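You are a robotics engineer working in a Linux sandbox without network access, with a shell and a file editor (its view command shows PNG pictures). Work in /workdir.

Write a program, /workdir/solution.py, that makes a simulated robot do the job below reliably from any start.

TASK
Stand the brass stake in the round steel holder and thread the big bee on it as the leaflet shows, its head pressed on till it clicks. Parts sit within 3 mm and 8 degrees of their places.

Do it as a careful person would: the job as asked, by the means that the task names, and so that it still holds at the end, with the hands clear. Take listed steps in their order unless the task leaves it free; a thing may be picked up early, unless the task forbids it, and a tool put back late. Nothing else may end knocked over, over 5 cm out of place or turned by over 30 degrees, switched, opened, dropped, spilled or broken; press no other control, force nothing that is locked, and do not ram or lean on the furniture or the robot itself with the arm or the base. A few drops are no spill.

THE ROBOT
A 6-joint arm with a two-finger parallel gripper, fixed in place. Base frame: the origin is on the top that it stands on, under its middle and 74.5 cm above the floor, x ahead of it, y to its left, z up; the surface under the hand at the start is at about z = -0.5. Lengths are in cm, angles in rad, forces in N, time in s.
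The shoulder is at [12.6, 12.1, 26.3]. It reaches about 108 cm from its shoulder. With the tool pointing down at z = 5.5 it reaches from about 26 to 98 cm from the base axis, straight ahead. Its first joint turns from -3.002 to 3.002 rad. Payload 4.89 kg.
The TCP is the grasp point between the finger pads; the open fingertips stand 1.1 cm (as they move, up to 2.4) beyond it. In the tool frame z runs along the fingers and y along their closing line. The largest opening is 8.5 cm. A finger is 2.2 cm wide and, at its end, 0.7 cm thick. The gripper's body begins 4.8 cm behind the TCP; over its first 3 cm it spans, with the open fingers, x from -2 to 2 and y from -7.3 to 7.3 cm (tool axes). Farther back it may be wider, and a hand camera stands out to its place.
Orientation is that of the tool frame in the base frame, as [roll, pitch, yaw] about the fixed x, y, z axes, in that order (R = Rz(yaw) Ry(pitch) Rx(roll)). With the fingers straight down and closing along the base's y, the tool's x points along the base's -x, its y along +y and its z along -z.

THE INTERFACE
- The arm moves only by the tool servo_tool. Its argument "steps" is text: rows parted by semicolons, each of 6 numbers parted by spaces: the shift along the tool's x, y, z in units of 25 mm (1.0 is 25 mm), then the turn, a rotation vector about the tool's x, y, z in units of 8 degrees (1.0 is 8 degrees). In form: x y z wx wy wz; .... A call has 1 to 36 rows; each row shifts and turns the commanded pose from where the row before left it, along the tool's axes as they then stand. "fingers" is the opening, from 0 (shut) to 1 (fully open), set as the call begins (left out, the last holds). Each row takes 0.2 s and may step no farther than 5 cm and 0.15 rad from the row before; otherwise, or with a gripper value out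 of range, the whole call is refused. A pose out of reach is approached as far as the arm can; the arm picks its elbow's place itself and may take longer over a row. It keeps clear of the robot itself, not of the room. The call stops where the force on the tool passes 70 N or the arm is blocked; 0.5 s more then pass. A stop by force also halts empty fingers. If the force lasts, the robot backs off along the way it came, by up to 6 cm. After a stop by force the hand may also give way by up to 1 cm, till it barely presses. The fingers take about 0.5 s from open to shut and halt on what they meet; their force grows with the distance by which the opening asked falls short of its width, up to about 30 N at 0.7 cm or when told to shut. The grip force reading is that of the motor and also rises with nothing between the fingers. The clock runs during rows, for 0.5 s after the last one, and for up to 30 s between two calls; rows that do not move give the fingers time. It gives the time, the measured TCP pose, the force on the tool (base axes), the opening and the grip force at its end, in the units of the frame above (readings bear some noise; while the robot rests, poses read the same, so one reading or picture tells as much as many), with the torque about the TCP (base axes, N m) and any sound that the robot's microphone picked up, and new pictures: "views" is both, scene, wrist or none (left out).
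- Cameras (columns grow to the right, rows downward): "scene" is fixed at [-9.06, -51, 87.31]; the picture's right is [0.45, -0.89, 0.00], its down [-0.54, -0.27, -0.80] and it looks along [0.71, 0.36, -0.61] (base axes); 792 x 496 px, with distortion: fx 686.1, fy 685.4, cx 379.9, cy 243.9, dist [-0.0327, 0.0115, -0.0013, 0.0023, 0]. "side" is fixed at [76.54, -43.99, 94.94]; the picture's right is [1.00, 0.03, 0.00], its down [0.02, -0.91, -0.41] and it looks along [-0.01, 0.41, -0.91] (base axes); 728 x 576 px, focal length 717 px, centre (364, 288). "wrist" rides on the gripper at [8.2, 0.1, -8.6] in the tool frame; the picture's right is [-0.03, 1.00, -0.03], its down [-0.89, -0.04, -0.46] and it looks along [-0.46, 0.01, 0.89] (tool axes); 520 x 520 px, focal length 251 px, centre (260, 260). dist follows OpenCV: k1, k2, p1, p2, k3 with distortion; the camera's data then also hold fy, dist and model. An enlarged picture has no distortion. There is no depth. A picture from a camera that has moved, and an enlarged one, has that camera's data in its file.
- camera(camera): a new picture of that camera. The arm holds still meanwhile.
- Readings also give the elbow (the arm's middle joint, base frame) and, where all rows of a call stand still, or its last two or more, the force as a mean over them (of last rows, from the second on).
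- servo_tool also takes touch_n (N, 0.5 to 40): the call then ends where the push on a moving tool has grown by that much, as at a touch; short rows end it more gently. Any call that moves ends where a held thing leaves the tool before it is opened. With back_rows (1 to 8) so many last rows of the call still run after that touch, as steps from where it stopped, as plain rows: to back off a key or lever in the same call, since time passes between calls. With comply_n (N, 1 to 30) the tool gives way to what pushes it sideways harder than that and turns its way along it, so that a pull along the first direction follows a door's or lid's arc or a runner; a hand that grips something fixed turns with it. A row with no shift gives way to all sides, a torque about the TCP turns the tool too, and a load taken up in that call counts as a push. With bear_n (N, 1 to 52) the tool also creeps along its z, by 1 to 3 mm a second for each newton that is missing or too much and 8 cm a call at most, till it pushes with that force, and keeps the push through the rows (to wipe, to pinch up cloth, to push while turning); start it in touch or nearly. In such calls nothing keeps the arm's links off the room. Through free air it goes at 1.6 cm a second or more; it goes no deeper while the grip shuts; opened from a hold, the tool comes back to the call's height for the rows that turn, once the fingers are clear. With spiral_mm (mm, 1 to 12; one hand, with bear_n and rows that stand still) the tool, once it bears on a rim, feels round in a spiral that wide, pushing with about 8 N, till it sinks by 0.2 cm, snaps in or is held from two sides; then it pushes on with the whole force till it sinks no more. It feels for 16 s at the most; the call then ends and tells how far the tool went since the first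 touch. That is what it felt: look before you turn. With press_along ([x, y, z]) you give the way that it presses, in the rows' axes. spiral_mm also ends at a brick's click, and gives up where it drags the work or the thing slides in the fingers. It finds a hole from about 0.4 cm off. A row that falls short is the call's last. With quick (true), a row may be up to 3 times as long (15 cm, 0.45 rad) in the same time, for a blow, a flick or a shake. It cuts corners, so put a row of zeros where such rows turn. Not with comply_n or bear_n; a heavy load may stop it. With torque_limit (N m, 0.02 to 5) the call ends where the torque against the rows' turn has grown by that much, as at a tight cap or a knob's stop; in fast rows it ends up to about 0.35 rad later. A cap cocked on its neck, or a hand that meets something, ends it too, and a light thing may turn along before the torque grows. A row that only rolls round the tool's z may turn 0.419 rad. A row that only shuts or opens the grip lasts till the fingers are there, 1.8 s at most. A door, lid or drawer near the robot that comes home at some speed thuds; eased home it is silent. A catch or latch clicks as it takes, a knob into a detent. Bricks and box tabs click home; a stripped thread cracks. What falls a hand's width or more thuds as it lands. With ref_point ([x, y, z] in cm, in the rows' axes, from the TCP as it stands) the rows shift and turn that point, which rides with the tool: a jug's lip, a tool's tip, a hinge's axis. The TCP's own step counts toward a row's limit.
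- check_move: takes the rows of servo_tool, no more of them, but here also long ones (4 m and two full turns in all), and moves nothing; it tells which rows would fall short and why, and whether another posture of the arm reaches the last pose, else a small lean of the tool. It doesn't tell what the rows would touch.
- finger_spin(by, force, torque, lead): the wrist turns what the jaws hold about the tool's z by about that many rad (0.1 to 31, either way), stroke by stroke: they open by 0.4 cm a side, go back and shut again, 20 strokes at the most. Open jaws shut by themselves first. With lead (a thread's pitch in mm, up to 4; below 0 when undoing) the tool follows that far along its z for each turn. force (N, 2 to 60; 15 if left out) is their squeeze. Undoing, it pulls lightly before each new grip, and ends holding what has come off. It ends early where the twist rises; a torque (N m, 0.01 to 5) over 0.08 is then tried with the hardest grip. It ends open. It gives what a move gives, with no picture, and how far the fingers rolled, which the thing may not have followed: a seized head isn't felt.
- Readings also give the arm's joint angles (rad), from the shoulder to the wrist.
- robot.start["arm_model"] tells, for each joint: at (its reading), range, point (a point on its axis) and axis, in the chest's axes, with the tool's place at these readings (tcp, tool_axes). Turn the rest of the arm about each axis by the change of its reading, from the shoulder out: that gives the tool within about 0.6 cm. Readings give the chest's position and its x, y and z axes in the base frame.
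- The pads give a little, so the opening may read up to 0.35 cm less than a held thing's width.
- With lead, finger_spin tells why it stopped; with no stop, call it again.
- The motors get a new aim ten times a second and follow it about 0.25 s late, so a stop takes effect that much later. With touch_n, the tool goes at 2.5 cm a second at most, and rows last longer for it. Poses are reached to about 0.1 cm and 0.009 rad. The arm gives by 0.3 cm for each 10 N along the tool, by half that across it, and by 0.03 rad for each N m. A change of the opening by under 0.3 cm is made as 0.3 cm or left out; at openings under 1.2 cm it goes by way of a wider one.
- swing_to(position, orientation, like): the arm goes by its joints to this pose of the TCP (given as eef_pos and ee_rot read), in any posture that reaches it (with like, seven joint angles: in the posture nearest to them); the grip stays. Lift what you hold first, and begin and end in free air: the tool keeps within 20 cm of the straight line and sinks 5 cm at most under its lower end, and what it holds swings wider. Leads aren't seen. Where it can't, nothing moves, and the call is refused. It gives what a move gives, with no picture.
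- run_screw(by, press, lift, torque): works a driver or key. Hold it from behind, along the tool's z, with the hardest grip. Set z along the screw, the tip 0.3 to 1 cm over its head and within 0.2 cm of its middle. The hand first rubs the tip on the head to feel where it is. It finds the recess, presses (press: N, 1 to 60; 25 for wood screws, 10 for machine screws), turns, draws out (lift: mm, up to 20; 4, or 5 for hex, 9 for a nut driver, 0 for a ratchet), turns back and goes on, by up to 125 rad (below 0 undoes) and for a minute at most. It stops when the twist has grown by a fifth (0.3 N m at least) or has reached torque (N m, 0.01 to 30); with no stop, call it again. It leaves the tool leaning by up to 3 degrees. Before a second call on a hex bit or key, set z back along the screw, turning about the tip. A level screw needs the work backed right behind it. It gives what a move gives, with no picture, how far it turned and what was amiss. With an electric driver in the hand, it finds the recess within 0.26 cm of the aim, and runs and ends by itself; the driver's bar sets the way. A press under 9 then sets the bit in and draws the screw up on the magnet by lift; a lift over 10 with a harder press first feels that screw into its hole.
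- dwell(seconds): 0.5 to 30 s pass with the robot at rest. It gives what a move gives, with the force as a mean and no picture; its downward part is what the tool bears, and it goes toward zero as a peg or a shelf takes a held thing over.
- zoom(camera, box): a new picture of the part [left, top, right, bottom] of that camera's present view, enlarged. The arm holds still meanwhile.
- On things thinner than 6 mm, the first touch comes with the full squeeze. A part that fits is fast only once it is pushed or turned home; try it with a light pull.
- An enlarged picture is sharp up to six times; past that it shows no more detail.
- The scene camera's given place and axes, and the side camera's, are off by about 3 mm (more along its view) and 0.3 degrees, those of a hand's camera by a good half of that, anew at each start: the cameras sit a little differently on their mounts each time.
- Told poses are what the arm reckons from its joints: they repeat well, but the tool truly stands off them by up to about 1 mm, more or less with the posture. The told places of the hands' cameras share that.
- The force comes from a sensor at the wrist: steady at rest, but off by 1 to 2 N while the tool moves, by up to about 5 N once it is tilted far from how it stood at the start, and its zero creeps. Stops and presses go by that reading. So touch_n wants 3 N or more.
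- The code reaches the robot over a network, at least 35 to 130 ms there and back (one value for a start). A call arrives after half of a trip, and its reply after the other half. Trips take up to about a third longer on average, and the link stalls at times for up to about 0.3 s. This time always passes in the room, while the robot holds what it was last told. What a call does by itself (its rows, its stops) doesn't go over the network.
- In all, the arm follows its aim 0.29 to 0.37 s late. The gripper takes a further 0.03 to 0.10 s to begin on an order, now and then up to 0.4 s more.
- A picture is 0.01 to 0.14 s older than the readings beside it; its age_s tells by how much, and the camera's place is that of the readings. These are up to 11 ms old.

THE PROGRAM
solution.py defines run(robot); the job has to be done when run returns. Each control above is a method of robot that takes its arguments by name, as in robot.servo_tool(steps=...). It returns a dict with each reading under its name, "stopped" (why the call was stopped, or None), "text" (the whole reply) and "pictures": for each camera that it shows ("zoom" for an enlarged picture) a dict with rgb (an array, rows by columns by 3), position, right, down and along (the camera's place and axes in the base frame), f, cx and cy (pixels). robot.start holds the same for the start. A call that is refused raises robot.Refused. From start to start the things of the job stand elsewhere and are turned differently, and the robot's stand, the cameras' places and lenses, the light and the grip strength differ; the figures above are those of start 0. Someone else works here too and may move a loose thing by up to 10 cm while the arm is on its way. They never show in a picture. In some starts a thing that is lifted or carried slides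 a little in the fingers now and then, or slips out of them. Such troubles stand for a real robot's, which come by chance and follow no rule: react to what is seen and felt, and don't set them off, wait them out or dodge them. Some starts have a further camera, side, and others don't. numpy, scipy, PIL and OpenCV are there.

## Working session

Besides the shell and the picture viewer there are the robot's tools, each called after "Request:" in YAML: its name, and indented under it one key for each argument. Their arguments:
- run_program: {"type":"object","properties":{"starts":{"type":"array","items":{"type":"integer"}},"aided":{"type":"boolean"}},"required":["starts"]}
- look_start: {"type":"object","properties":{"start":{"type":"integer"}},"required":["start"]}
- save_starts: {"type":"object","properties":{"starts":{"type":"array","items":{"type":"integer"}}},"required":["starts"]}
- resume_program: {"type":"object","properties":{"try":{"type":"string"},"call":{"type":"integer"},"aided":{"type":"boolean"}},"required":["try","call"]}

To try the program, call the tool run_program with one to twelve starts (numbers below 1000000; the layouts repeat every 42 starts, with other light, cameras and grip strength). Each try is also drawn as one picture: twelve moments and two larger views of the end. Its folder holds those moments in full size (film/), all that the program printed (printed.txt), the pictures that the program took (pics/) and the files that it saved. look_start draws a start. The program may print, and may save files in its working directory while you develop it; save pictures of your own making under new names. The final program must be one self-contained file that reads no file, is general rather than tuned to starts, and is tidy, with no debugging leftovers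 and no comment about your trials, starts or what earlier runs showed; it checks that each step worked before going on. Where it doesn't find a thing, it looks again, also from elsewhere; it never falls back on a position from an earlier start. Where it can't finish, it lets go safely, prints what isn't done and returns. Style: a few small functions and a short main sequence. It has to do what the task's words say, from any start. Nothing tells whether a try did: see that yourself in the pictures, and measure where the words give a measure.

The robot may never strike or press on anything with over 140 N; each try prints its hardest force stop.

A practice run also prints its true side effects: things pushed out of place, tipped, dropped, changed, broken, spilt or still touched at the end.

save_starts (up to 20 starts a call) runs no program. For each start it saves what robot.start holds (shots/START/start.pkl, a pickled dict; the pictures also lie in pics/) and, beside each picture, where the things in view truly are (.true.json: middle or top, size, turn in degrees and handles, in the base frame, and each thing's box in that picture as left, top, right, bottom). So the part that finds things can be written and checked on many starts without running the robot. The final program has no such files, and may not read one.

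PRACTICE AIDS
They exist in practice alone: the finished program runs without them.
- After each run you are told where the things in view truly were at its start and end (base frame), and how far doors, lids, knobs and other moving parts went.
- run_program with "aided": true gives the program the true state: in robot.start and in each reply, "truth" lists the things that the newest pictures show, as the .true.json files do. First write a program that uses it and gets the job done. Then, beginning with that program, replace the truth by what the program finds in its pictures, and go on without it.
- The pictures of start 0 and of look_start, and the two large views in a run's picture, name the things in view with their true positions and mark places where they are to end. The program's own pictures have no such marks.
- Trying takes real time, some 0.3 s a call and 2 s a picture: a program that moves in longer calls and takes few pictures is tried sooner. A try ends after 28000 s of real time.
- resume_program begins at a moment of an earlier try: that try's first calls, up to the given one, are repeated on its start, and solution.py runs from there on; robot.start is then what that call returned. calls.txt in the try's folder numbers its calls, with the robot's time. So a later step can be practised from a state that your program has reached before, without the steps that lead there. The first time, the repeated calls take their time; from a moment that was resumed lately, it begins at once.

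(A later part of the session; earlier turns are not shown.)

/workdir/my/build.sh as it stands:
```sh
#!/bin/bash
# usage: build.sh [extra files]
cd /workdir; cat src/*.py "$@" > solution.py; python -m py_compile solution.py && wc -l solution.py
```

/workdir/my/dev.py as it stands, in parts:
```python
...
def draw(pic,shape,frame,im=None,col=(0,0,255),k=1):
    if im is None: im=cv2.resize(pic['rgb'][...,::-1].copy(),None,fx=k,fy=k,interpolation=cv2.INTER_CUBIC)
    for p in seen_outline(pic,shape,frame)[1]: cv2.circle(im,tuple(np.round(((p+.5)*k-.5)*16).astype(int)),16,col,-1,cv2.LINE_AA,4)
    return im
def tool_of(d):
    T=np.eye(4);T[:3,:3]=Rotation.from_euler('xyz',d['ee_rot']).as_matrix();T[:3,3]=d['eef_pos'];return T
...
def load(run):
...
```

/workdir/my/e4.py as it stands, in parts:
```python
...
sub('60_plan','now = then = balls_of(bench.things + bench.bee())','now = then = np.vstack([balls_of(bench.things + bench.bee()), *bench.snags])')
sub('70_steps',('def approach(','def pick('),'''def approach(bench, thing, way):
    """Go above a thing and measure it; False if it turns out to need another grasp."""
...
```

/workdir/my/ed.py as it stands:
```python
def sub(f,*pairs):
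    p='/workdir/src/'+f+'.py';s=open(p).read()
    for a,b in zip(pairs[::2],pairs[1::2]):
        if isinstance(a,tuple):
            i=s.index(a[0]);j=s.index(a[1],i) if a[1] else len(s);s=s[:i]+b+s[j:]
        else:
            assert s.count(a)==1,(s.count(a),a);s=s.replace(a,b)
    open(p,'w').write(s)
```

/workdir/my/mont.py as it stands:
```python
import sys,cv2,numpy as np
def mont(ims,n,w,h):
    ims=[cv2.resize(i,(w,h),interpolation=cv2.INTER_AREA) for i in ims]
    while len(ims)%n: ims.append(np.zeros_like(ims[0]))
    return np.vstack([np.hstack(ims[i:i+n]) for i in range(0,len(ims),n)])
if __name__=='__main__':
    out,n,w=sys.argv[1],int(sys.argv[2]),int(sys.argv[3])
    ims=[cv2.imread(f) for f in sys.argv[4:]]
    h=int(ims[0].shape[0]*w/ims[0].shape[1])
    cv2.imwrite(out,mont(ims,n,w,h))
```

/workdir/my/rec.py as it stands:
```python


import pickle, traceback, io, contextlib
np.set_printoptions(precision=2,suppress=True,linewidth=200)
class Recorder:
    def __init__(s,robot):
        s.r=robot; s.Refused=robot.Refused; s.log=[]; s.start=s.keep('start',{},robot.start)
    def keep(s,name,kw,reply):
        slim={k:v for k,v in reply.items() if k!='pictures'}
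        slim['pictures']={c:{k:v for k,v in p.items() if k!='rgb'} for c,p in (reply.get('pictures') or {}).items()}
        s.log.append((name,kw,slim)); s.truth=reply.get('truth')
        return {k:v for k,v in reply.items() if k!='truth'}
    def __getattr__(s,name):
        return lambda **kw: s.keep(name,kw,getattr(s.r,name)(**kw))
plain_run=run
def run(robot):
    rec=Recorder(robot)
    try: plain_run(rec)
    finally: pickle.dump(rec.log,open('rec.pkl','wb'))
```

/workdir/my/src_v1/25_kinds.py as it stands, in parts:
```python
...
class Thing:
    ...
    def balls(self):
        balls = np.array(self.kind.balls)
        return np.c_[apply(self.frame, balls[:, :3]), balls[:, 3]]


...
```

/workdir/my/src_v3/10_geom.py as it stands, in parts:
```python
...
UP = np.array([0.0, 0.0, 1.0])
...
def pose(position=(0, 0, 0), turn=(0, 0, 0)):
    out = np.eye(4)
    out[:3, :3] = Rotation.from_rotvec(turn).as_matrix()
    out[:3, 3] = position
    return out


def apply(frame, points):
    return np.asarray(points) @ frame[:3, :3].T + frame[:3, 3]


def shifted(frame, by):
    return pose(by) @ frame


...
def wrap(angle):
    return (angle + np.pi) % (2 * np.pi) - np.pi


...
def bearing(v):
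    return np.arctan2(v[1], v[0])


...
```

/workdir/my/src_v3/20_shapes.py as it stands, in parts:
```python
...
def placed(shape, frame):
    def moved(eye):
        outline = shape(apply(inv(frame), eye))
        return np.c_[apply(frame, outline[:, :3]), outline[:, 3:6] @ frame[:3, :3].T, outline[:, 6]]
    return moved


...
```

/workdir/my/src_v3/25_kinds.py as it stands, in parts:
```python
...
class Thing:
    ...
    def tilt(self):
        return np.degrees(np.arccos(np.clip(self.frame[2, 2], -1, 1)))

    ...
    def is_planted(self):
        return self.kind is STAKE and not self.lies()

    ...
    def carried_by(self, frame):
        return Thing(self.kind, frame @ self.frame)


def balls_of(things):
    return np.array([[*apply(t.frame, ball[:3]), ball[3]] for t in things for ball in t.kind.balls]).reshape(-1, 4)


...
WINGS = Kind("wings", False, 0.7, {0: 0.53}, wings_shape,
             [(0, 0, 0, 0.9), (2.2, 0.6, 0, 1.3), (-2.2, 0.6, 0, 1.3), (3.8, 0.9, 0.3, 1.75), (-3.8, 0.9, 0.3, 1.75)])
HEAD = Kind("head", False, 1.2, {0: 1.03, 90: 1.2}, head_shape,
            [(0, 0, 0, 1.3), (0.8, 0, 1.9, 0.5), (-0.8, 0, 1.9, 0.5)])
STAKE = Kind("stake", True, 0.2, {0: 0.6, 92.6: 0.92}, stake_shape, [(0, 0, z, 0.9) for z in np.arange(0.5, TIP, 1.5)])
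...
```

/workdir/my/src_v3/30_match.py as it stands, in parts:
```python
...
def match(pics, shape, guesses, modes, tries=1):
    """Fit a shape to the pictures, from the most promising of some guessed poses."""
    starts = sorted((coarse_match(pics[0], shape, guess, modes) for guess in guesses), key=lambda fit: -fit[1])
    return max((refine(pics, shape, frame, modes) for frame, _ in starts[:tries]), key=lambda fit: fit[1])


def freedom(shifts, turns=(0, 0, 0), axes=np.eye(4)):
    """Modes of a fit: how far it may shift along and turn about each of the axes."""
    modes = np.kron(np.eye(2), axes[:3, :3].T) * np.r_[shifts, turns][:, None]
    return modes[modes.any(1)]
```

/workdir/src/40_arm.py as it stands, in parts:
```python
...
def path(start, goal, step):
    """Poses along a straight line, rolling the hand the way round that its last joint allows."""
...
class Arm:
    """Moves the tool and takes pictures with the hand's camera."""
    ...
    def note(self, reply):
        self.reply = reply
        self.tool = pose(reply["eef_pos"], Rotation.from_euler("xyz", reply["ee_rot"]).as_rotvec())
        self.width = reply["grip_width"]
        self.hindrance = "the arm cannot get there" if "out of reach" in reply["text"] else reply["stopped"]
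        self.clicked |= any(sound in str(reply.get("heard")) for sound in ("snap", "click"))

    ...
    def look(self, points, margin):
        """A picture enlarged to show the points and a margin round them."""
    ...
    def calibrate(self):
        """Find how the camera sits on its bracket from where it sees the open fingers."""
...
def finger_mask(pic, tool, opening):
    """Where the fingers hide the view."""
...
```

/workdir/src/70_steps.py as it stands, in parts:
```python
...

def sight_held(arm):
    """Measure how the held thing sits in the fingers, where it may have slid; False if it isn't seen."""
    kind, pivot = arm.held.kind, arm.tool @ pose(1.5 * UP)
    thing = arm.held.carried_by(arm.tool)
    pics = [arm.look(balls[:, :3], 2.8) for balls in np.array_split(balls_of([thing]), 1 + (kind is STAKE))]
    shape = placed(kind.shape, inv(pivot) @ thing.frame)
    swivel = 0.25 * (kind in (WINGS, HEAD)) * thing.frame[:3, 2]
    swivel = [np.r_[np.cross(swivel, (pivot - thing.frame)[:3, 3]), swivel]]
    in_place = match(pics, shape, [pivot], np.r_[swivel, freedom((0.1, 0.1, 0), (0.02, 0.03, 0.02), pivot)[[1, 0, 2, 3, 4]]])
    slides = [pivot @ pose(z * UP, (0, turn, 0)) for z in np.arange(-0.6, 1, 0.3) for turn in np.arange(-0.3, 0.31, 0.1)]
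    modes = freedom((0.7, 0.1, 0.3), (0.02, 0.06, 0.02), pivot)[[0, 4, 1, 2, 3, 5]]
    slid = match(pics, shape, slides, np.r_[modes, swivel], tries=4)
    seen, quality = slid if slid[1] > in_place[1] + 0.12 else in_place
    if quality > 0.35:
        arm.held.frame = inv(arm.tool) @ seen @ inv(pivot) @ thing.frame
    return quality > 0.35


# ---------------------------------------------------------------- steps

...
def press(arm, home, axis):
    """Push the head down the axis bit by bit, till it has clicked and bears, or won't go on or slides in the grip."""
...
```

View /workdir/my/a.png

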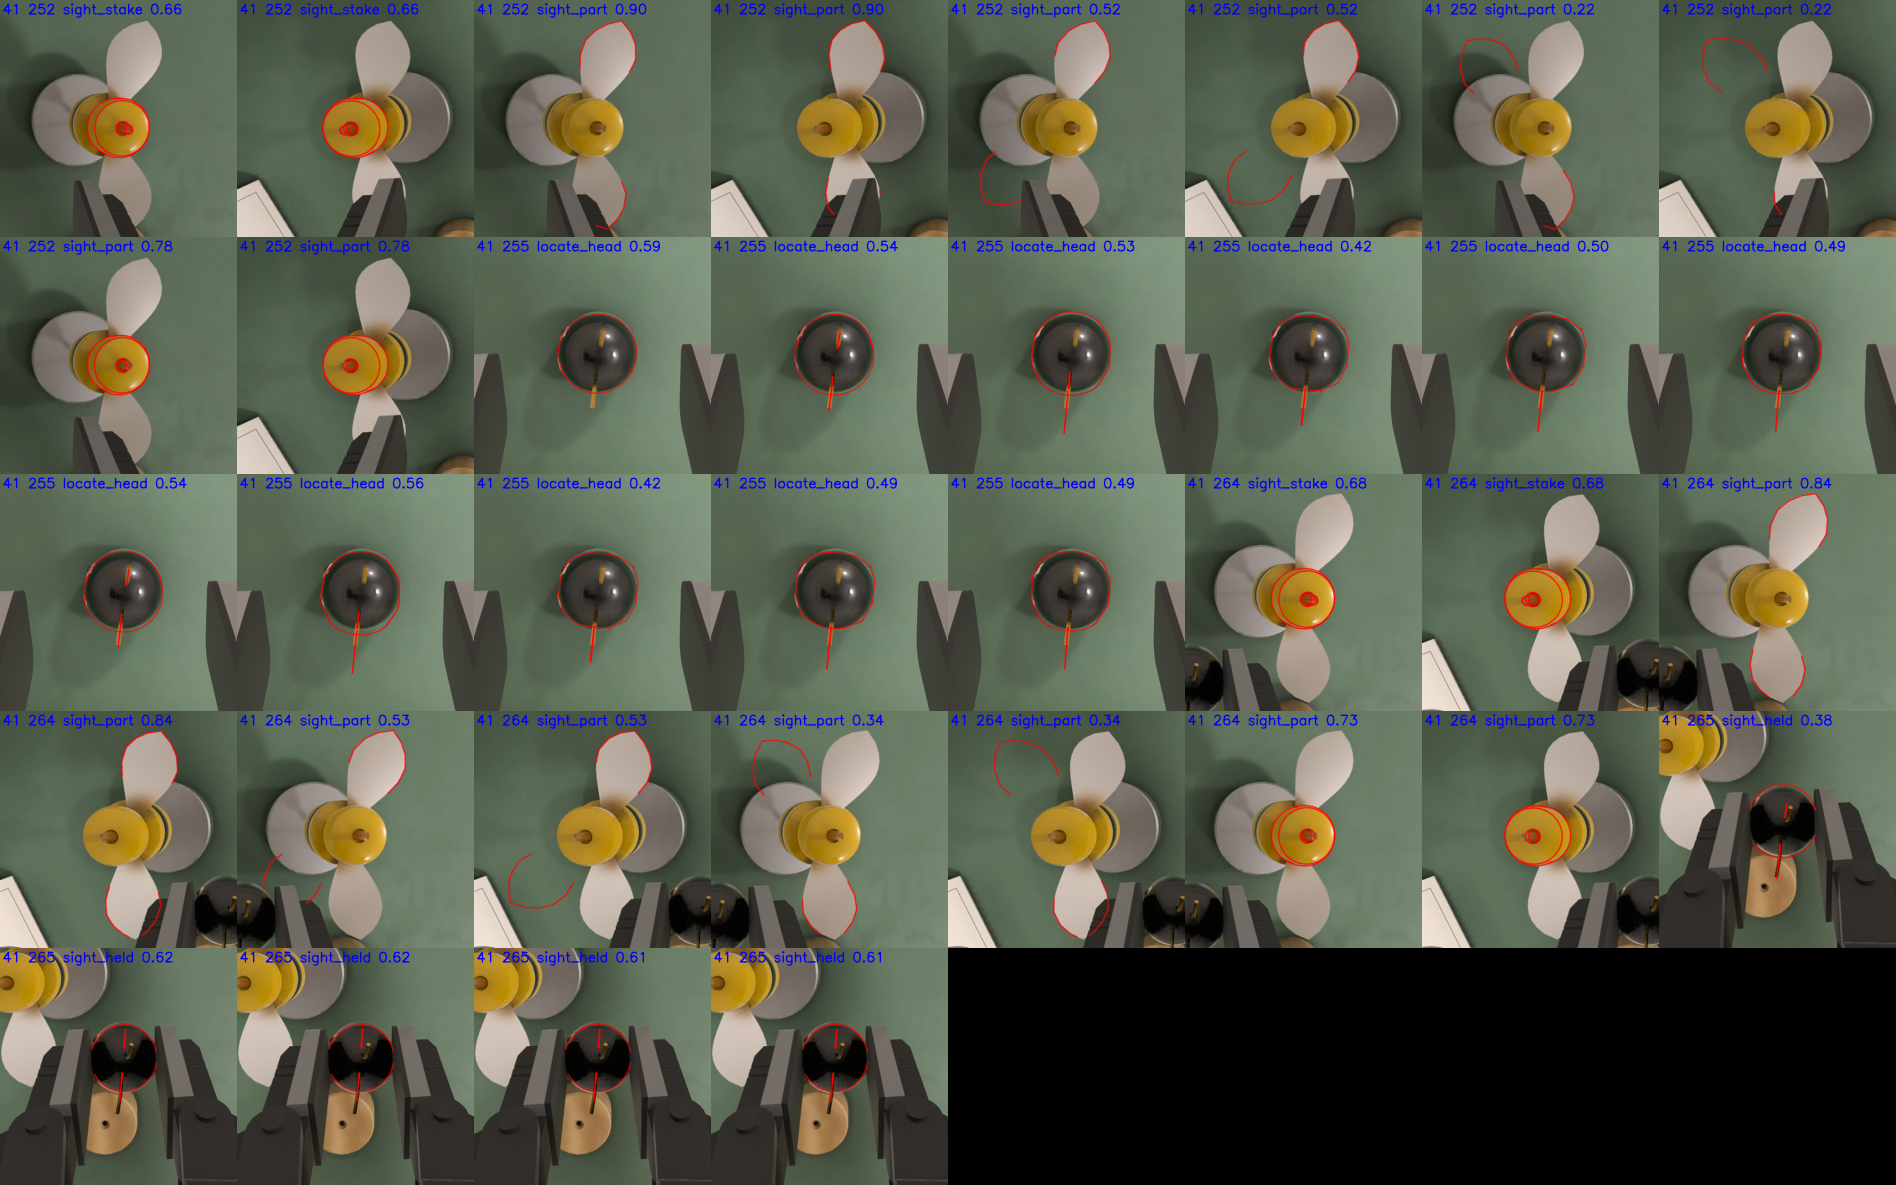

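```bash
kill -- -$(cat /tmp/bash_jobs.1000/5e10dab0b084/pid) 2>/dev/null; cd /workdir/my; cat err.py; time python err.py '026_start41' | cut -c1-160
```

```text
"""err.py RUN... : errors of estimates against the truth"""
import rp,dev
from rp import *
NAME={'stake':'brass stake','tail bead':'tapered tail','yellow flat bead':'flat bead','black flat bead':'flat bead','wings':'large wings','barrel bead':'barrel','head':'bee head','holder':'steel holder','stake rest':'stake rest'}
OFF={'stake':(0,0,8),'wings':(0,.85,.1),'head':(0,0,.62)}
ROWS=[];quiet='-q' in sys.argv
def cmp(tag,kind,F,extra='',q=None):
    q=fits[-1]['q'] if q is None else q
    c=apply(F,OFF.get(kind.name,(0,0,0)));T=[t for t in rp.R.truth or [] if NAME[kind.name] in t['name']]
    if not T: return
    t=min(T,key=lambda t:norm(c-t['centre']));e=c-t['centre'];yaw=np.degrees(wrap(bearing(F[:3,0])-np.radians(t['yaw'])))
    ROWS.append((tag,kind.name,e,q,cur,rp.R.i))
    if not quiet: print(rp.R.i,tag,kind.name[:6],'%.2f %.2f %.2f'%tuple(e),'tilt %.0f/%d'%(np.degrees(np.arccos(np.clip(F[2,2],-1,1))),t['tilt']),'yaw %.0f(%+.0f)'%(t['yaw'],yaw) if kind.name in('wings','head') else '','q%.2f'%q,extra)
def wrapf(owner,name,after):
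    f=getattr(owner,name)
    def g(*a,**k):
        pre=a[0].held.frame.copy() if name=='sight_held' else None
        r=f(*a,**k);after(pre,*a);return r
    setattr(owner,name,g)
wrapf(dev.Bench,'look_again',lambda _,b,t,*a:cmp('look',t.kind,t.frame))
wrapf(dev,'sight_stake',lambda _,b,s,*top:(cmp('sight',s.kind,s.frame,q=[f for f in fits if f['who']=='sight_stake'][-1]['q']),top and top[0] and cmp('   top',top[0][-1].kind,s.frame@top[0][-1].frame)))
wrapf(dev,'sight_held',lambda pre,a:cmp('held',a.held.kind,a.tool@a.held.frame,'lean %.0f moved %s %s grip %.0f'%(np.degrees(hand_angles(a.tool)[1]),(a.held.frame-pre)[:3,3].round(2),Rotation.from_matrix(a.held.frame[:3,:3]@pre[:3,:3].T).as_rotvec(degrees=True).round(),a.reply['grasp_force'])+' wide %.2f'%max(f['q'] for f in fits[-4:]),q=fits[-5]['q']))
wrapf(dev,'feel_table',lambda _,b:print('height err %.2f'%(b.height+1.7-[t for x in rp.R.L for t in x[2].get('truth') or [] if 'steel holder' in t['name']][0]['centre'][2]),'survey %.2f'%(np.median([t.frame[2,3]-t.rest_height() for t in b.things])-b.height),b.arm.reply['wrist_force'][2]))
for a in sys.argv[1:]:
    if a[0]=='-':continue
    for d in sorted(glob.glob('/workdir/runs/'+a.split(':')[0])):
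        cur=os.path.basename(d);print('==',cur);replay(cur,int(a.split(':')[1]) if ':' in a else None)
if quiet:
    for key in sorted({r[:2] for r in ROWS}):
        S=[r for r in ROWS if r[:2]==key];E=np.array([r[2] for r in S]);xy=norm(E[:,:2],axis=1);q=np.array([r[3] for r in S])
        print(*key,len(S),'xy rms %.2f max %.2f@%s:%d'%(np.sqrt((xy**2).mean()),xy.max(),S[xy.argmax()][4][9:],S[xy.argmax()][5]),'z %.2f+-%.2f'%(E[:,2].mean(),E[:,2].std()),'q %.2f min %.2f@%s:%d'%(q.mean(),q.min(),S[q.argmin()][4][9:],S[q.argmin()][5]))
== 026_start41
height err -0.03 survey 0.03 0.7
41 look head 0.05 -0.06 -0.03 tilt 90/90 yaw 170(-1) q0.66 
Setback: the head slipped out of the fingers.
79 look head 0.04 0.08 -0.03 tilt 90/90 yaw -134(-3) q0.61 
85 held head -0.19 0.04 0.24 tilt 105/79 yaw 124(-106) q0.18 lean 10 moved [-0.72 -0.01 -0.22] [ -6. -15.  -1.] grip 32 wide 0.48
92 look head 0.08 -0.00 -0.03 tilt 90/90 yaw 83(+1) q0.62 
98 held head 0.01 -0.02 -0.07 tilt 1/1 yaw 86(+0) q0.67 lean 60 moved [ 0.06  0.01 -0.  ] [ 2. -1. -1.] grip 32 wide 0.73
108 sight stake -0.00 -0.01 -0.01 tilt 2/2  q0.77 
114 look holder 0.06 -0.01 -0.00 tilt 0/0  q0.72 
116 held stake -0.00 0.05 0.05 tilt 0/0  q0.61 lean -20 moved [ 0.05 -0.08  0.02] [ 0. -0. -0.] grip 28 wide 0.63
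124 sight stake 0.04 -0.01 -0.02 tilt 2/2  q0.78 
127 look tail b 0.09 0.01 -0.03 tilt 0/0  q0.30 
136 sight stake 0.11 0.02 0.02 tilt 2/2  q0.75 
137 held tail b 0.01 0.10 -0.03 tilt 3/2  q0.40 lean 18 moved [-0.01 -0.07  0.08] [ 0. -1.  0.] grip 31 wide 0.68
145 sight stake 0.05 0.01 0.00 tilt 2/2  q0.62 
145    top tail b 0.05 0.01 0.00 tilt 2/2  q0.59 
148 look yellow 0.03 0.02 0.02 tilt 0/0  q0.05 
157 sight stake 0.04 0.01 -0.05 tilt 2/2  q0.75 
157    top tail b 0.04 0.01 -0.05 tilt 2/2  q0.71 
158 held yellow 0.02 0.03 0.00 tilt 2/2  q0.79 lean 18 moved [-0.02 -0.03  0.  ] [-0.  0. -0.] grip 32 wide 0.77
166 sight stake 0.08 0.01 0.03 tilt 2/2  q0.56 
166    top yellow -0.01 0.05 0.08 tilt 2/2  q0.59 
169 look black  0.02 -0.01 0.02 tilt 0/0  q0.11 
179 sight stake 0.10 0.01 -0.04 tilt 2/2  q0.74 
179    top yellow 0.02 0.06 0.01 tilt 2/2  q0.75 
180 held black  -0.02 0.07 -0.06 tilt 3/3  q0.65 lean 19 moved [-0.02 -0.08 -0.01] [ 0. -1.  0.] grip 32 wide 0.65
188 sight stake 0.10 0.01 -0.05 tilt 2/2  q0.65 
188    top black  0.02 0.01 -0.01 tilt 2/2  q0.54 
191 look yellow 0.03 0.08 0.02 tilt 0/0  q0.06 
200 sight stake 0.08 0.01 -0.02 tilt 2/2  q0.67 
200    top black  0.01 0.02 0.02 tilt 2/2  q0.68 
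201 held yellow 0.02 0.06 0.07 tilt 2/3  q0.76 lean 18 moved [ 0.04 -0.03  0.01] [ 0.  1. -0.] grip 32 wide 0.76
209 sight stake 0.17 0.09 -0.07 tilt 2/2  q0.55 
209    top yellow 0.08 0.03 -0.02 tilt 2/2  q0.56 
212 look wings 0.03 0.03 0.00 tilt 0/0 yaw -66(+0) q0.84 
222 sight stake 0.16 0.12 0.01 tilt 3/2  q0.67 
222    top yellow 0.08 0.06 0.06 tilt 3/2  q0.66 
223 held wings 0.05 0.00 -0.08 tilt 2/2 yaw 134(-0) q0.63 lean 19 moved [-0.1  -0.08 -0.  ] [-2. -0.  6.] grip 32 wide 0.40
231 sight stake 0.16 0.03 -0.06 tilt 2/2  q0.53 
231    top wings 0.07 0.04 -0.06 tilt 2/2 yaw 135(+0) q0.13 
234 look barrel 0.03 0.06 -0.03 tilt 0/0  q0.16 
243 sight stake 0.18 0.02 -0.03 tilt 2/2  q0.53 
243    top wings 0.09 0.04 -0.02 tilt 2/2 yaw 135(+0) q0.35 
244 held barrel 0.04 0.08 0.01 tilt 2/3  q0.80 lean 18 moved [ 0.03 -0.07  0.  ] [-0.  0.  0.] grip 32 wide 0.82
252 sight stake 0.14 0.03 -0.02 tilt 2/2  q0.66 
252    top barrel 0.06 0.03 0.04 tilt 2/2  q0.78 
255 look head 0.05 0.07 -0.08 tilt 0/0 yaw 84(-0) q0.49 
264 sight stake 0.10 0.04 0.01 tilt 2/2  q0.68 
264    top barrel 0.06 0.04 0.07 tilt 2/2  q0.73 
265 held head 0.06 0.04 -0.45 tilt 12/3 yaw 131(+7) q0.38 lean 19 moved [-0.51 -0.04  0.75] [  1. -10.  -3.] grip 31 wide 0.62
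285 sight stake 0.06 0.05 -0.02 tilt 2/2  q0.40 
285    top head 0.19 0.08 -0.00 tilt 2/5 yaw 129(+6) q0.57 
305 sight stake 0.15 0.10 -0.04 tilt 2/2  q0.50 
305    top head 0.01 0.03 -0.03 tilt 2/2 yaw 130(+5) q0.53 
real	0m57.410s
user	1m11.642s
sys	0m1.597s
```

```bash
cd /workdir/my; cat > hd.py <<'E'
"""build the held-part test set"""
from dev import *
import multiprocessing as mp
K={'tapered tail bead':'TAIL','flat bead':'YELLOW','pair of large wings':'WINGS','barrel bead':'BARREL','bee head':'HEAD'}
OFF={'WINGS':(0,.85,.1),'HEAD':(0,0,.62)}
def frame_of(t):
    return pose(t['centre'],np.radians(t['yaw'])*UP)@pose(-np.array(OFF.get(K[t['name']],(0,0,0))))
def one(d):
    try: L=load(d)
    except Exception: return []
    Z=[i for i,e in enumerate(L) if e[0]=='zoom']
    class Rb:
        q=[L[i][2] for i in Z[:2]]
        def zoom(s,**k): return s.q.pop(0)
    a=Arm.__new__(Arm);a.robot=Rb();a.clicked=False;a.note(L[Z[0]-1][2]);a.view=L[1][2]['pictures']['wrist'];a.view_tool=tool_of(L[0][2]);a.camera_error=np.zeros(3);a.grip=lambda o:0
    a.calibrate();out=[];held=None
    for i,(n,k,r) in enumerate(L):
        if n=='servo_tool':
            T=tool_of(r);w=r['grip_width']
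            if k.get('fingers')==0:
                c=[t for t in tr if t['name'] in K and norm(t['centre']-T[:3,3])<3.5 and t['tilt']<3];held=None
                if c:
                    F=inv(T)@frame_of(c[0]);F[1,3]=0;held=c[0]['name'],F
            elif 'fingers' in k or w<.5: held=None
        if n=='zoom':
            tr=r['truth'];p=r['pictures']['zoom']
            if held:
                th=Thing(globals()[K[held[0]]],T@held[1])
                t=min((t for t in tr if t['name']==held[0]),key=lambda t:norm(t['centre']-T[:3,3]),default=None)
                if t and L[i-1][0]=='zoom':
                    p=dict(p,position=p['position']-T[:3,:3]@a.camera_error);p['fingers']=finger_mask(p,T,w)
                    out.append(dict(run=d,i=i,kind=K[held[0]],F=held[1],T=T,pic=p,t=t))
    return out
if __name__=='__main__':
    D=[os.path.basename(d) for d in sorted(glob.glob('/workdir/runs/0[23]*'))]
    A=sum(mp.Pool(2).map(one,D),[]);pickle.dump(A,open('hd.pkl','wb'));print(len(A))
E
cat > hdt.py <<'E'
from dev import *
import dev,multiprocessing as mp
from hd import OFF
A=[a for a in pickle.load(open('hd.pkl','rb')) if a['kind'] in sys.argv[1:]]
def one(j):
    a=A[j];arm=Arm.__new__(Arm);k=getattr(dev,a['kind']);arm.tool=a['T'];arm.held=Thing(k,a['F'].copy());arm.look=lambda *x:dict(a['pic'])
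    ok=sight_held(arm);F=a['T']@arm.held.frame;P=a['T']@a['F'];t=a['t'];o=OFF.get(a['kind'],(0,0,0))
    yaw=lambda F:np.degrees(wrap(bearing(F[:3,0])-np.radians(t['yaw'])))*(k in(WINGS,HEAD))
    e=apply(F,o)-t['centre'];tl=Thing(k,F).tilt()
    return max(norm(e[:2])/.15,abs(e[2])/.25,abs(yaw(F))/3,abs(tl-t['tilt'])/4,2*(not ok)),'%s %d %s %s err %s yaw %+.0f tilt %.0f/%d | prior %s yaw %+.0f tilt %.0f'%(a['run'],a['i'],a['kind'],ok,e.round(2),yaw(F),tl,t['tilt'],(apply(P,o)-t['centre']).round(2),yaw(P),Thing(k,P).tilt()),F,norm(apply(P,o)-t['centre'])
R=mp.Pool(2).map(one,range(len(A)));ims=[]
print(len(A),'mean',np.mean([r[0] for r in R]))
for j in np.argsort([-r[0] for r in R]):
    if R[j][0]>1 or R[j][3]>.25:
        print(R[j][1]);im=draw(A[j]['pic'],getattr(dev,A[j]['kind']).shape,R[j][2]);cv2.putText(im,R[j][1][:16],(5,30),0,1,(255,0,0),2);ims.append(im)
if ims: cv2.imwrite('a.png',mont(ims[:12],4,450,450))
E
time python hd.py; time python hdt.py HEAD TAIL YELLOW BARREL WINGS
```

```text
254
254 mean 0.4964389280171576
026_start41 265 HEAD True err [ 0.06  0.04 -0.46] yaw +7 tilt 12/3 | prior [ 0.18 -0.14  0.51] yaw +5 tilt 2
023_start29 264 HEAD True err [0.07 0.07 0.05] yaw +4 tilt 1/2 | prior [0.08 0.05 0.05] yaw -0 tilt 2
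023_start33 249 HEAD True err [-0.16  0.01  0.01] yaw +4 tilt 1/0 | prior [-0.08 -0.01  0.01] yaw -0 tilt 1
023_start32 373 HEAD True err [ 0.09 -0.14 -0.22] yaw +1 tilt 6/4 | prior [ 0.07  0.04 -0.08] yaw +0 tilt 3
022_start24 166 WINGS True err [-0.15  0.    0.26] yaw +0 tilt 2/6 | prior [-0.02  0.02  0.28] yaw +2 tilt 2
020_start6 272 HEAD True err [-0.07 -0.02 -0.04] yaw +1 tilt 4/1 | prior [0.04 0.03 0.61] yaw +4 tilt 2
026_start15 143 YELLOW True err [ 0.1  -0.04 -0.01] yaw -0 tilt 3/3 | prior [-0.05 -0.04  0.5 ] yaw -0 tilt 2
021_start20 232 WINGS True err [ 0.06 -0.08 -0.09] yaw -0 tilt 2/3 | prior [ 0.   -0.08  0.36] yaw -2 tilt 1
021_start18 221 YELLOW True err [ 0.06  0.07 -0.1 ] yaw -0 tilt 3/3 | prior [ 0.09 -0.02 -0.44] yaw -0 tilt 3
020_start50001 258 YELLOW True err [-0.05  0.01 -0.1 ] yaw -0 tilt 4/6 | prior [-0.04  0.04 -0.45] yaw -0 tilt 3
021_start15 301 TAIL True err [-0.03  0.08 -0.04] yaw +0 tilt 3/2 | prior [-0.06  0.05 -0.36] yaw +0 tilt 2
020_start50001 162 TAIL True err [-0.02 -0.02 -0.1 ] yaw -0 tilt 4/4 | prior [ 0.08 -0.17 -0.53] yaw -0 tilt 6
020_start5 205 YELLOW True err [0.01 0.05 0.1 ] yaw -0 tilt 3/2 | prior [ 0.05  0.06 -0.38] yaw -0 tilt 2
023_start28 186 YELLOW True err [-0.05 -0.02 -0.01] yaw -0 tilt 1/1 | prior [-0.03 -0.05 -0.37] yaw -0 tilt 1
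020_start5 183 TAIL True err [0.03 0.04 0.09] yaw +0 tilt 3/2 | prior [-0.01  0.04  0.64] yaw +0 tilt 2
020_start50001 154 TAIL True err [-0.03 -0.02  0.02] yaw -0 tilt 2/3 | prior [ 0.04 -0.12 -0.44] yaw -0 tilt 5
020_start50001 146 TAIL True err [-0.   -0.03  0.03] yaw -0 tilt 2/1 | prior [ 0.07 -0.13 -0.47] yaw -0 tilt 2
026_start39 171 YELLOW True err [0.03 0.01 0.04] yaw +0 tilt 3/3 | prior [-0.3   0.06  0.17] yaw +0 tilt 2
020_start5 367 HEAD True err [ 0.02 -0.    0.  ] yaw +1 tilt 3/3 | prior [-0.01  0.03 -0.35] yaw +1 tilt 2
real	0m48.222s
user	1m25.462s
sys	0m3.682s

real	0m43.568s
user	1m25.258s
sys	0m0.407s
```

View /workdir/my/a.png

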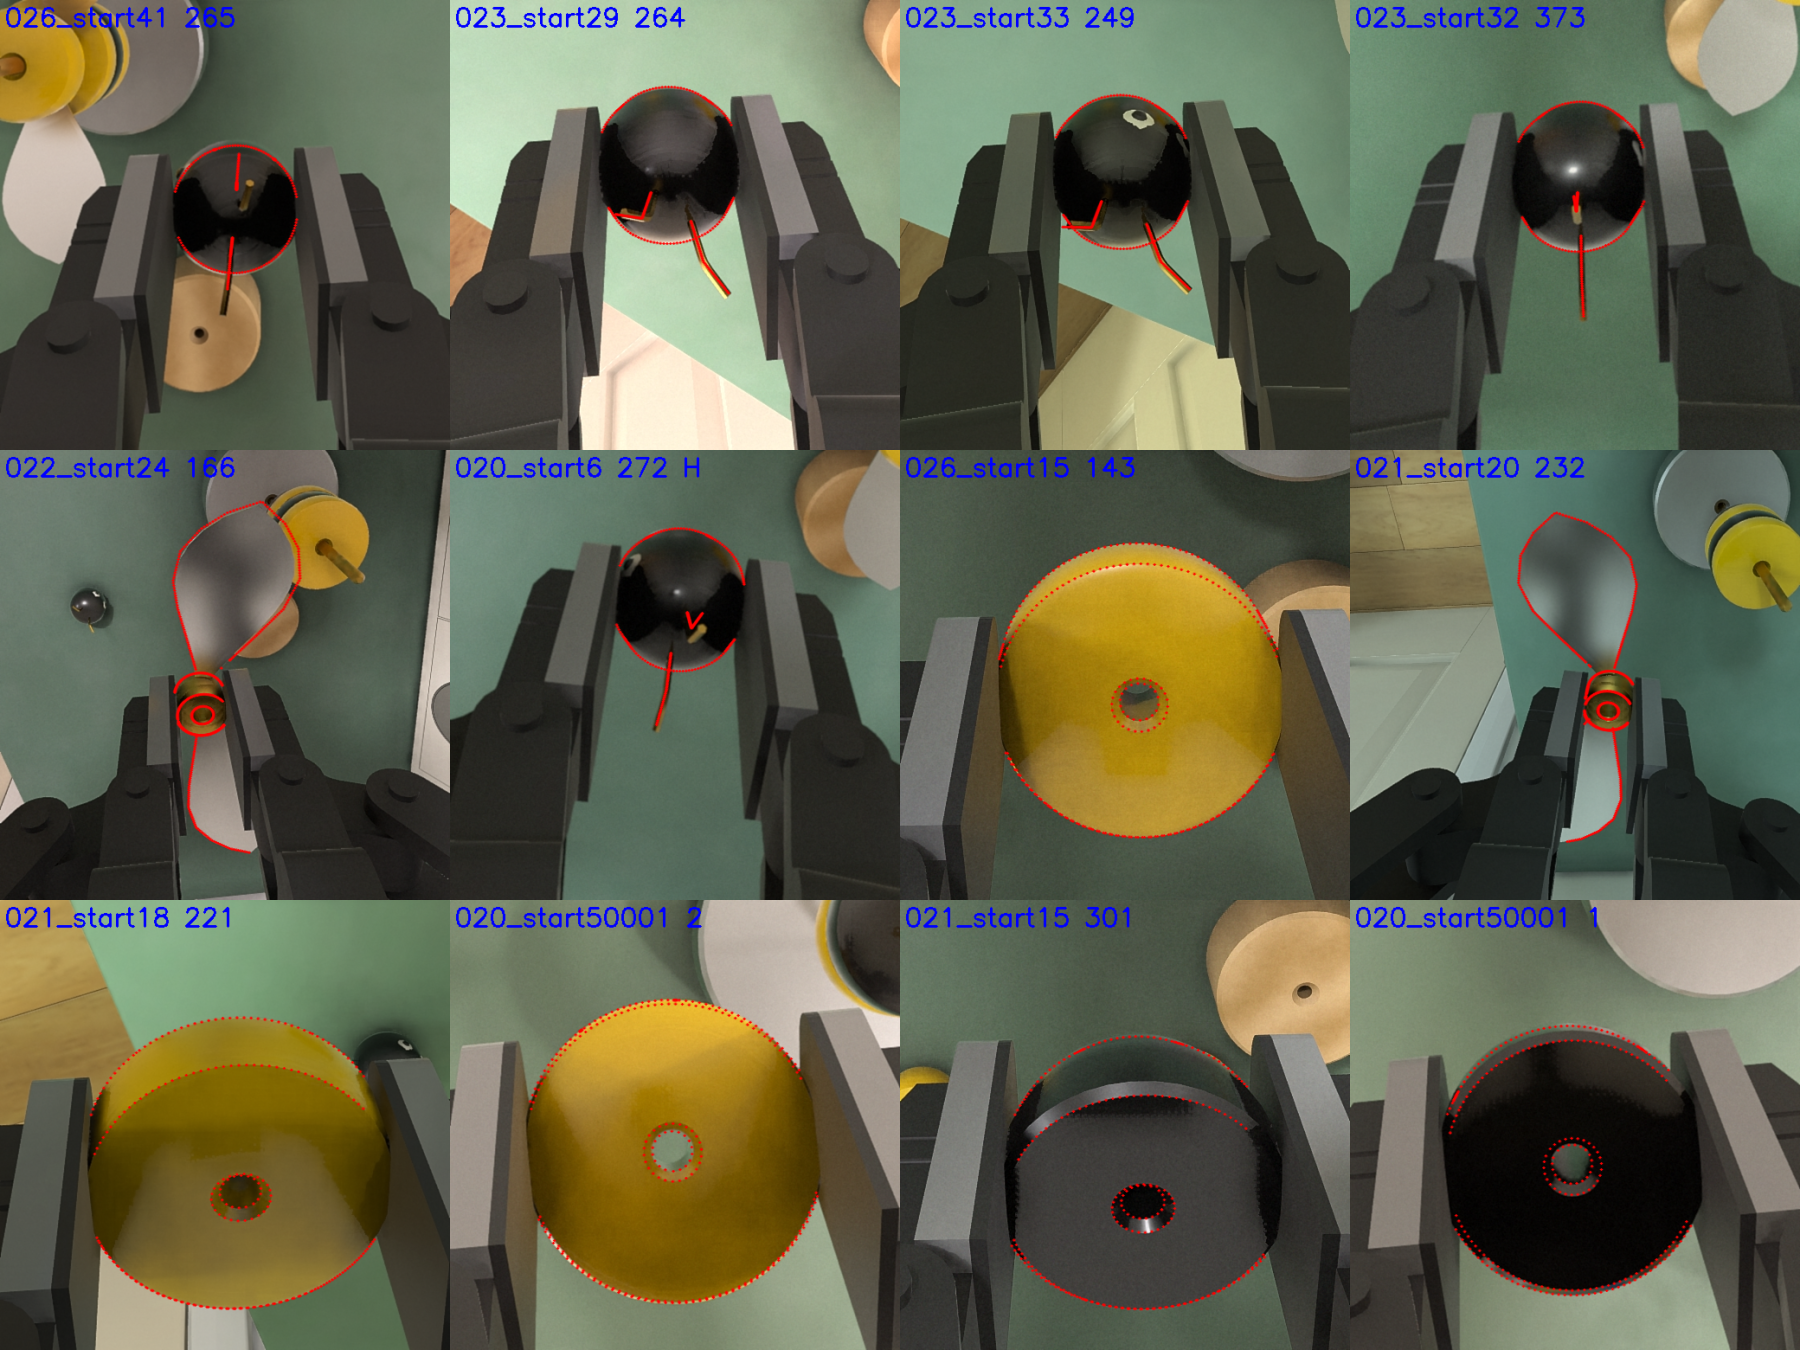

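```bash
cd /workdir/my; python - <<'E'
from ed import sub
sub('70_steps',
('def sight_held','# ---------------------------------------------------------------- steps'),'''def slides(held):
    """The ways in which a thing may have slid and tipped between the pads."""
    if held.kind is STAKE:
        shifts, tips = -np.arange(-0.6, 3.4, 0.3)[:, None] * held.frame[:3, 2], np.linspace(-0.3, 0.3, 7)
    else:
        shifts, tips = np.arange(-0.6, 0.7, 0.2)[:, None] * UP, [0] if held.kind is HEAD else np.linspace(-0.2, 0.2, 5)
    return [pose(turn=(0, tip, 0)) @ pose(shift) for shift in shifts for tip in tips]


def sight_held(arm):
    """Measure how the held thing sits in the fingers, where it may have slid; False if it isn't seen."""
    kind, pivot = arm.held.kind, arm.tool @ pose(1.5 * UP)
    thing = arm.held.carried_by(arm.tool)
    pics = [arm.look(balls[:, :3], 2.8) for balls in np.array_split(balls_of([thing]), 1 + (kind is STAKE))]
    shape = placed(kind.shape, inv(pivot) @ thing.frame)
    swivel = 0.25 * (kind in (WINGS, HEAD)) * thing.frame[:3, 2]
    swivel = [np.r_[np.cross(swivel, (pivot - thing.frame)[:3, 3]), swivel]]
    tight = freedom((0.1, 0.1, 0), (0.02, 0.03, 0.02), pivot)[[1, 0, 2, 3, 4]]
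    loose = freedom((0.7, 0.1, 0.3), (0.02, 0.06, 0.02), pivot)[[0, 4, 1, 2, 3, 5]]
    in_place = match(pics, shape, [pivot], np.r_[swivel, tight])
    slid = match(pics, shape, pivot @ slides(arm.held), np.r_[loose, swivel], tries=4)
    seen, quality = slid if slid[1] > in_place[1] + 0.12 else in_place
    if quality > 0.35:
        arm.held.frame = inv(arm.tool) @ seen @ inv(pivot) @ thing.frame
    return quality > 0.35


''')
E
time python hdt.py HEAD TAIL YELLOW BARREL WINGS | head -12
```

```text
254 mean 0.4948211313054482
026_start41 265 HEAD True err [-0.04  0.12 -0.59] yaw +4 tilt 6/3 | prior [ 0.18 -0.14  0.51] yaw +5 tilt 2
023_start29 264 HEAD True err [0.07 0.07 0.05] yaw +4 tilt 1/2 | prior [0.08 0.05 0.05] yaw -0 tilt 2
023_start33 249 HEAD True err [-0.16  0.01  0.01] yaw +4 tilt 1/0 | prior [-0.08 -0.01  0.01] yaw -0 tilt 1
023_start32 373 HEAD True err [ 0.09 -0.14 -0.22] yaw +1 tilt 6/4 | prior [ 0.07  0.04 -0.08] yaw +0 tilt 3
022_start24 166 WINGS True err [-0.15  0.    0.26] yaw +0 tilt 2/6 | prior [-0.02  0.02  0.28] yaw +2 tilt 2
026_start15 143 YELLOW True err [ 0.1  -0.04 -0.01] yaw -0 tilt 3/3 | prior [-0.05 -0.04  0.5 ] yaw -0 tilt 2
021_start20 232 WINGS True err [ 0.06 -0.08 -0.08] yaw -0 tilt 2/3 | prior [ 0.   -0.08  0.36] yaw -2 tilt 1
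021_start18 221 YELLOW True err [ 0.06  0.07 -0.09] yaw -0 tilt 3/3 | prior [ 0.09 -0.02 -0.44] yaw -0 tilt 3
020_start50001 258 YELLOW True err [-0.05  0.01 -0.1 ] yaw -0 tilt 4/6 | prior [-0.04  0.04 -0.45] yaw -0 tilt 3
021_start15 301 TAIL True err [-0.03  0.08 -0.05] yaw +0 tilt 3/2 | prior [-0.06  0.05 -0.36] yaw +0 tilt 2
020_start5 183 TAIL True err [0.01 0.04 0.12] yaw +0 tilt 3/2 | prior [-0.01  0.04  0.64] yaw +0 tilt 2
real	0m33.664s
user	1m4.735s
sys	0m0.655s
```

```bash
cd /workdir/my; python - <<'E'
from ed import sub
sub('70_steps',
'''        slides = arm.held and touch - level > 0.15
        if (push > 9 or left < -0.6) if arm.clicked else (push > 48 or left < 0.1 or slides):
''','''        sliding = arm.held and touch - level > 0.15
        if left < -0.6 or (push > 9 if arm.clicked else push > 48 or sliding):
''',
'press(arm, shifted(home, -0.4 * crown[:3, 2]), crown[:3, 2])','press(arm, home, crown[:3, 2])',
'(0.6 if kind is HEAD else 1.2)','(0.5 if kind is HEAD else 1.2)',
'''if thing.is_planted() else UP)), step=1.0)
''','''if thing.is_planted() else UP)), step=1.0)
    if thing.is_planted():
        sight_held(arm)
''',
'for attempt in range(7)','for attempt in range(8)')
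E
./build.sh my/rec.py; rm -rf src_v4; cp -r ../src src_v4
```

```text
1256 solution.py
```

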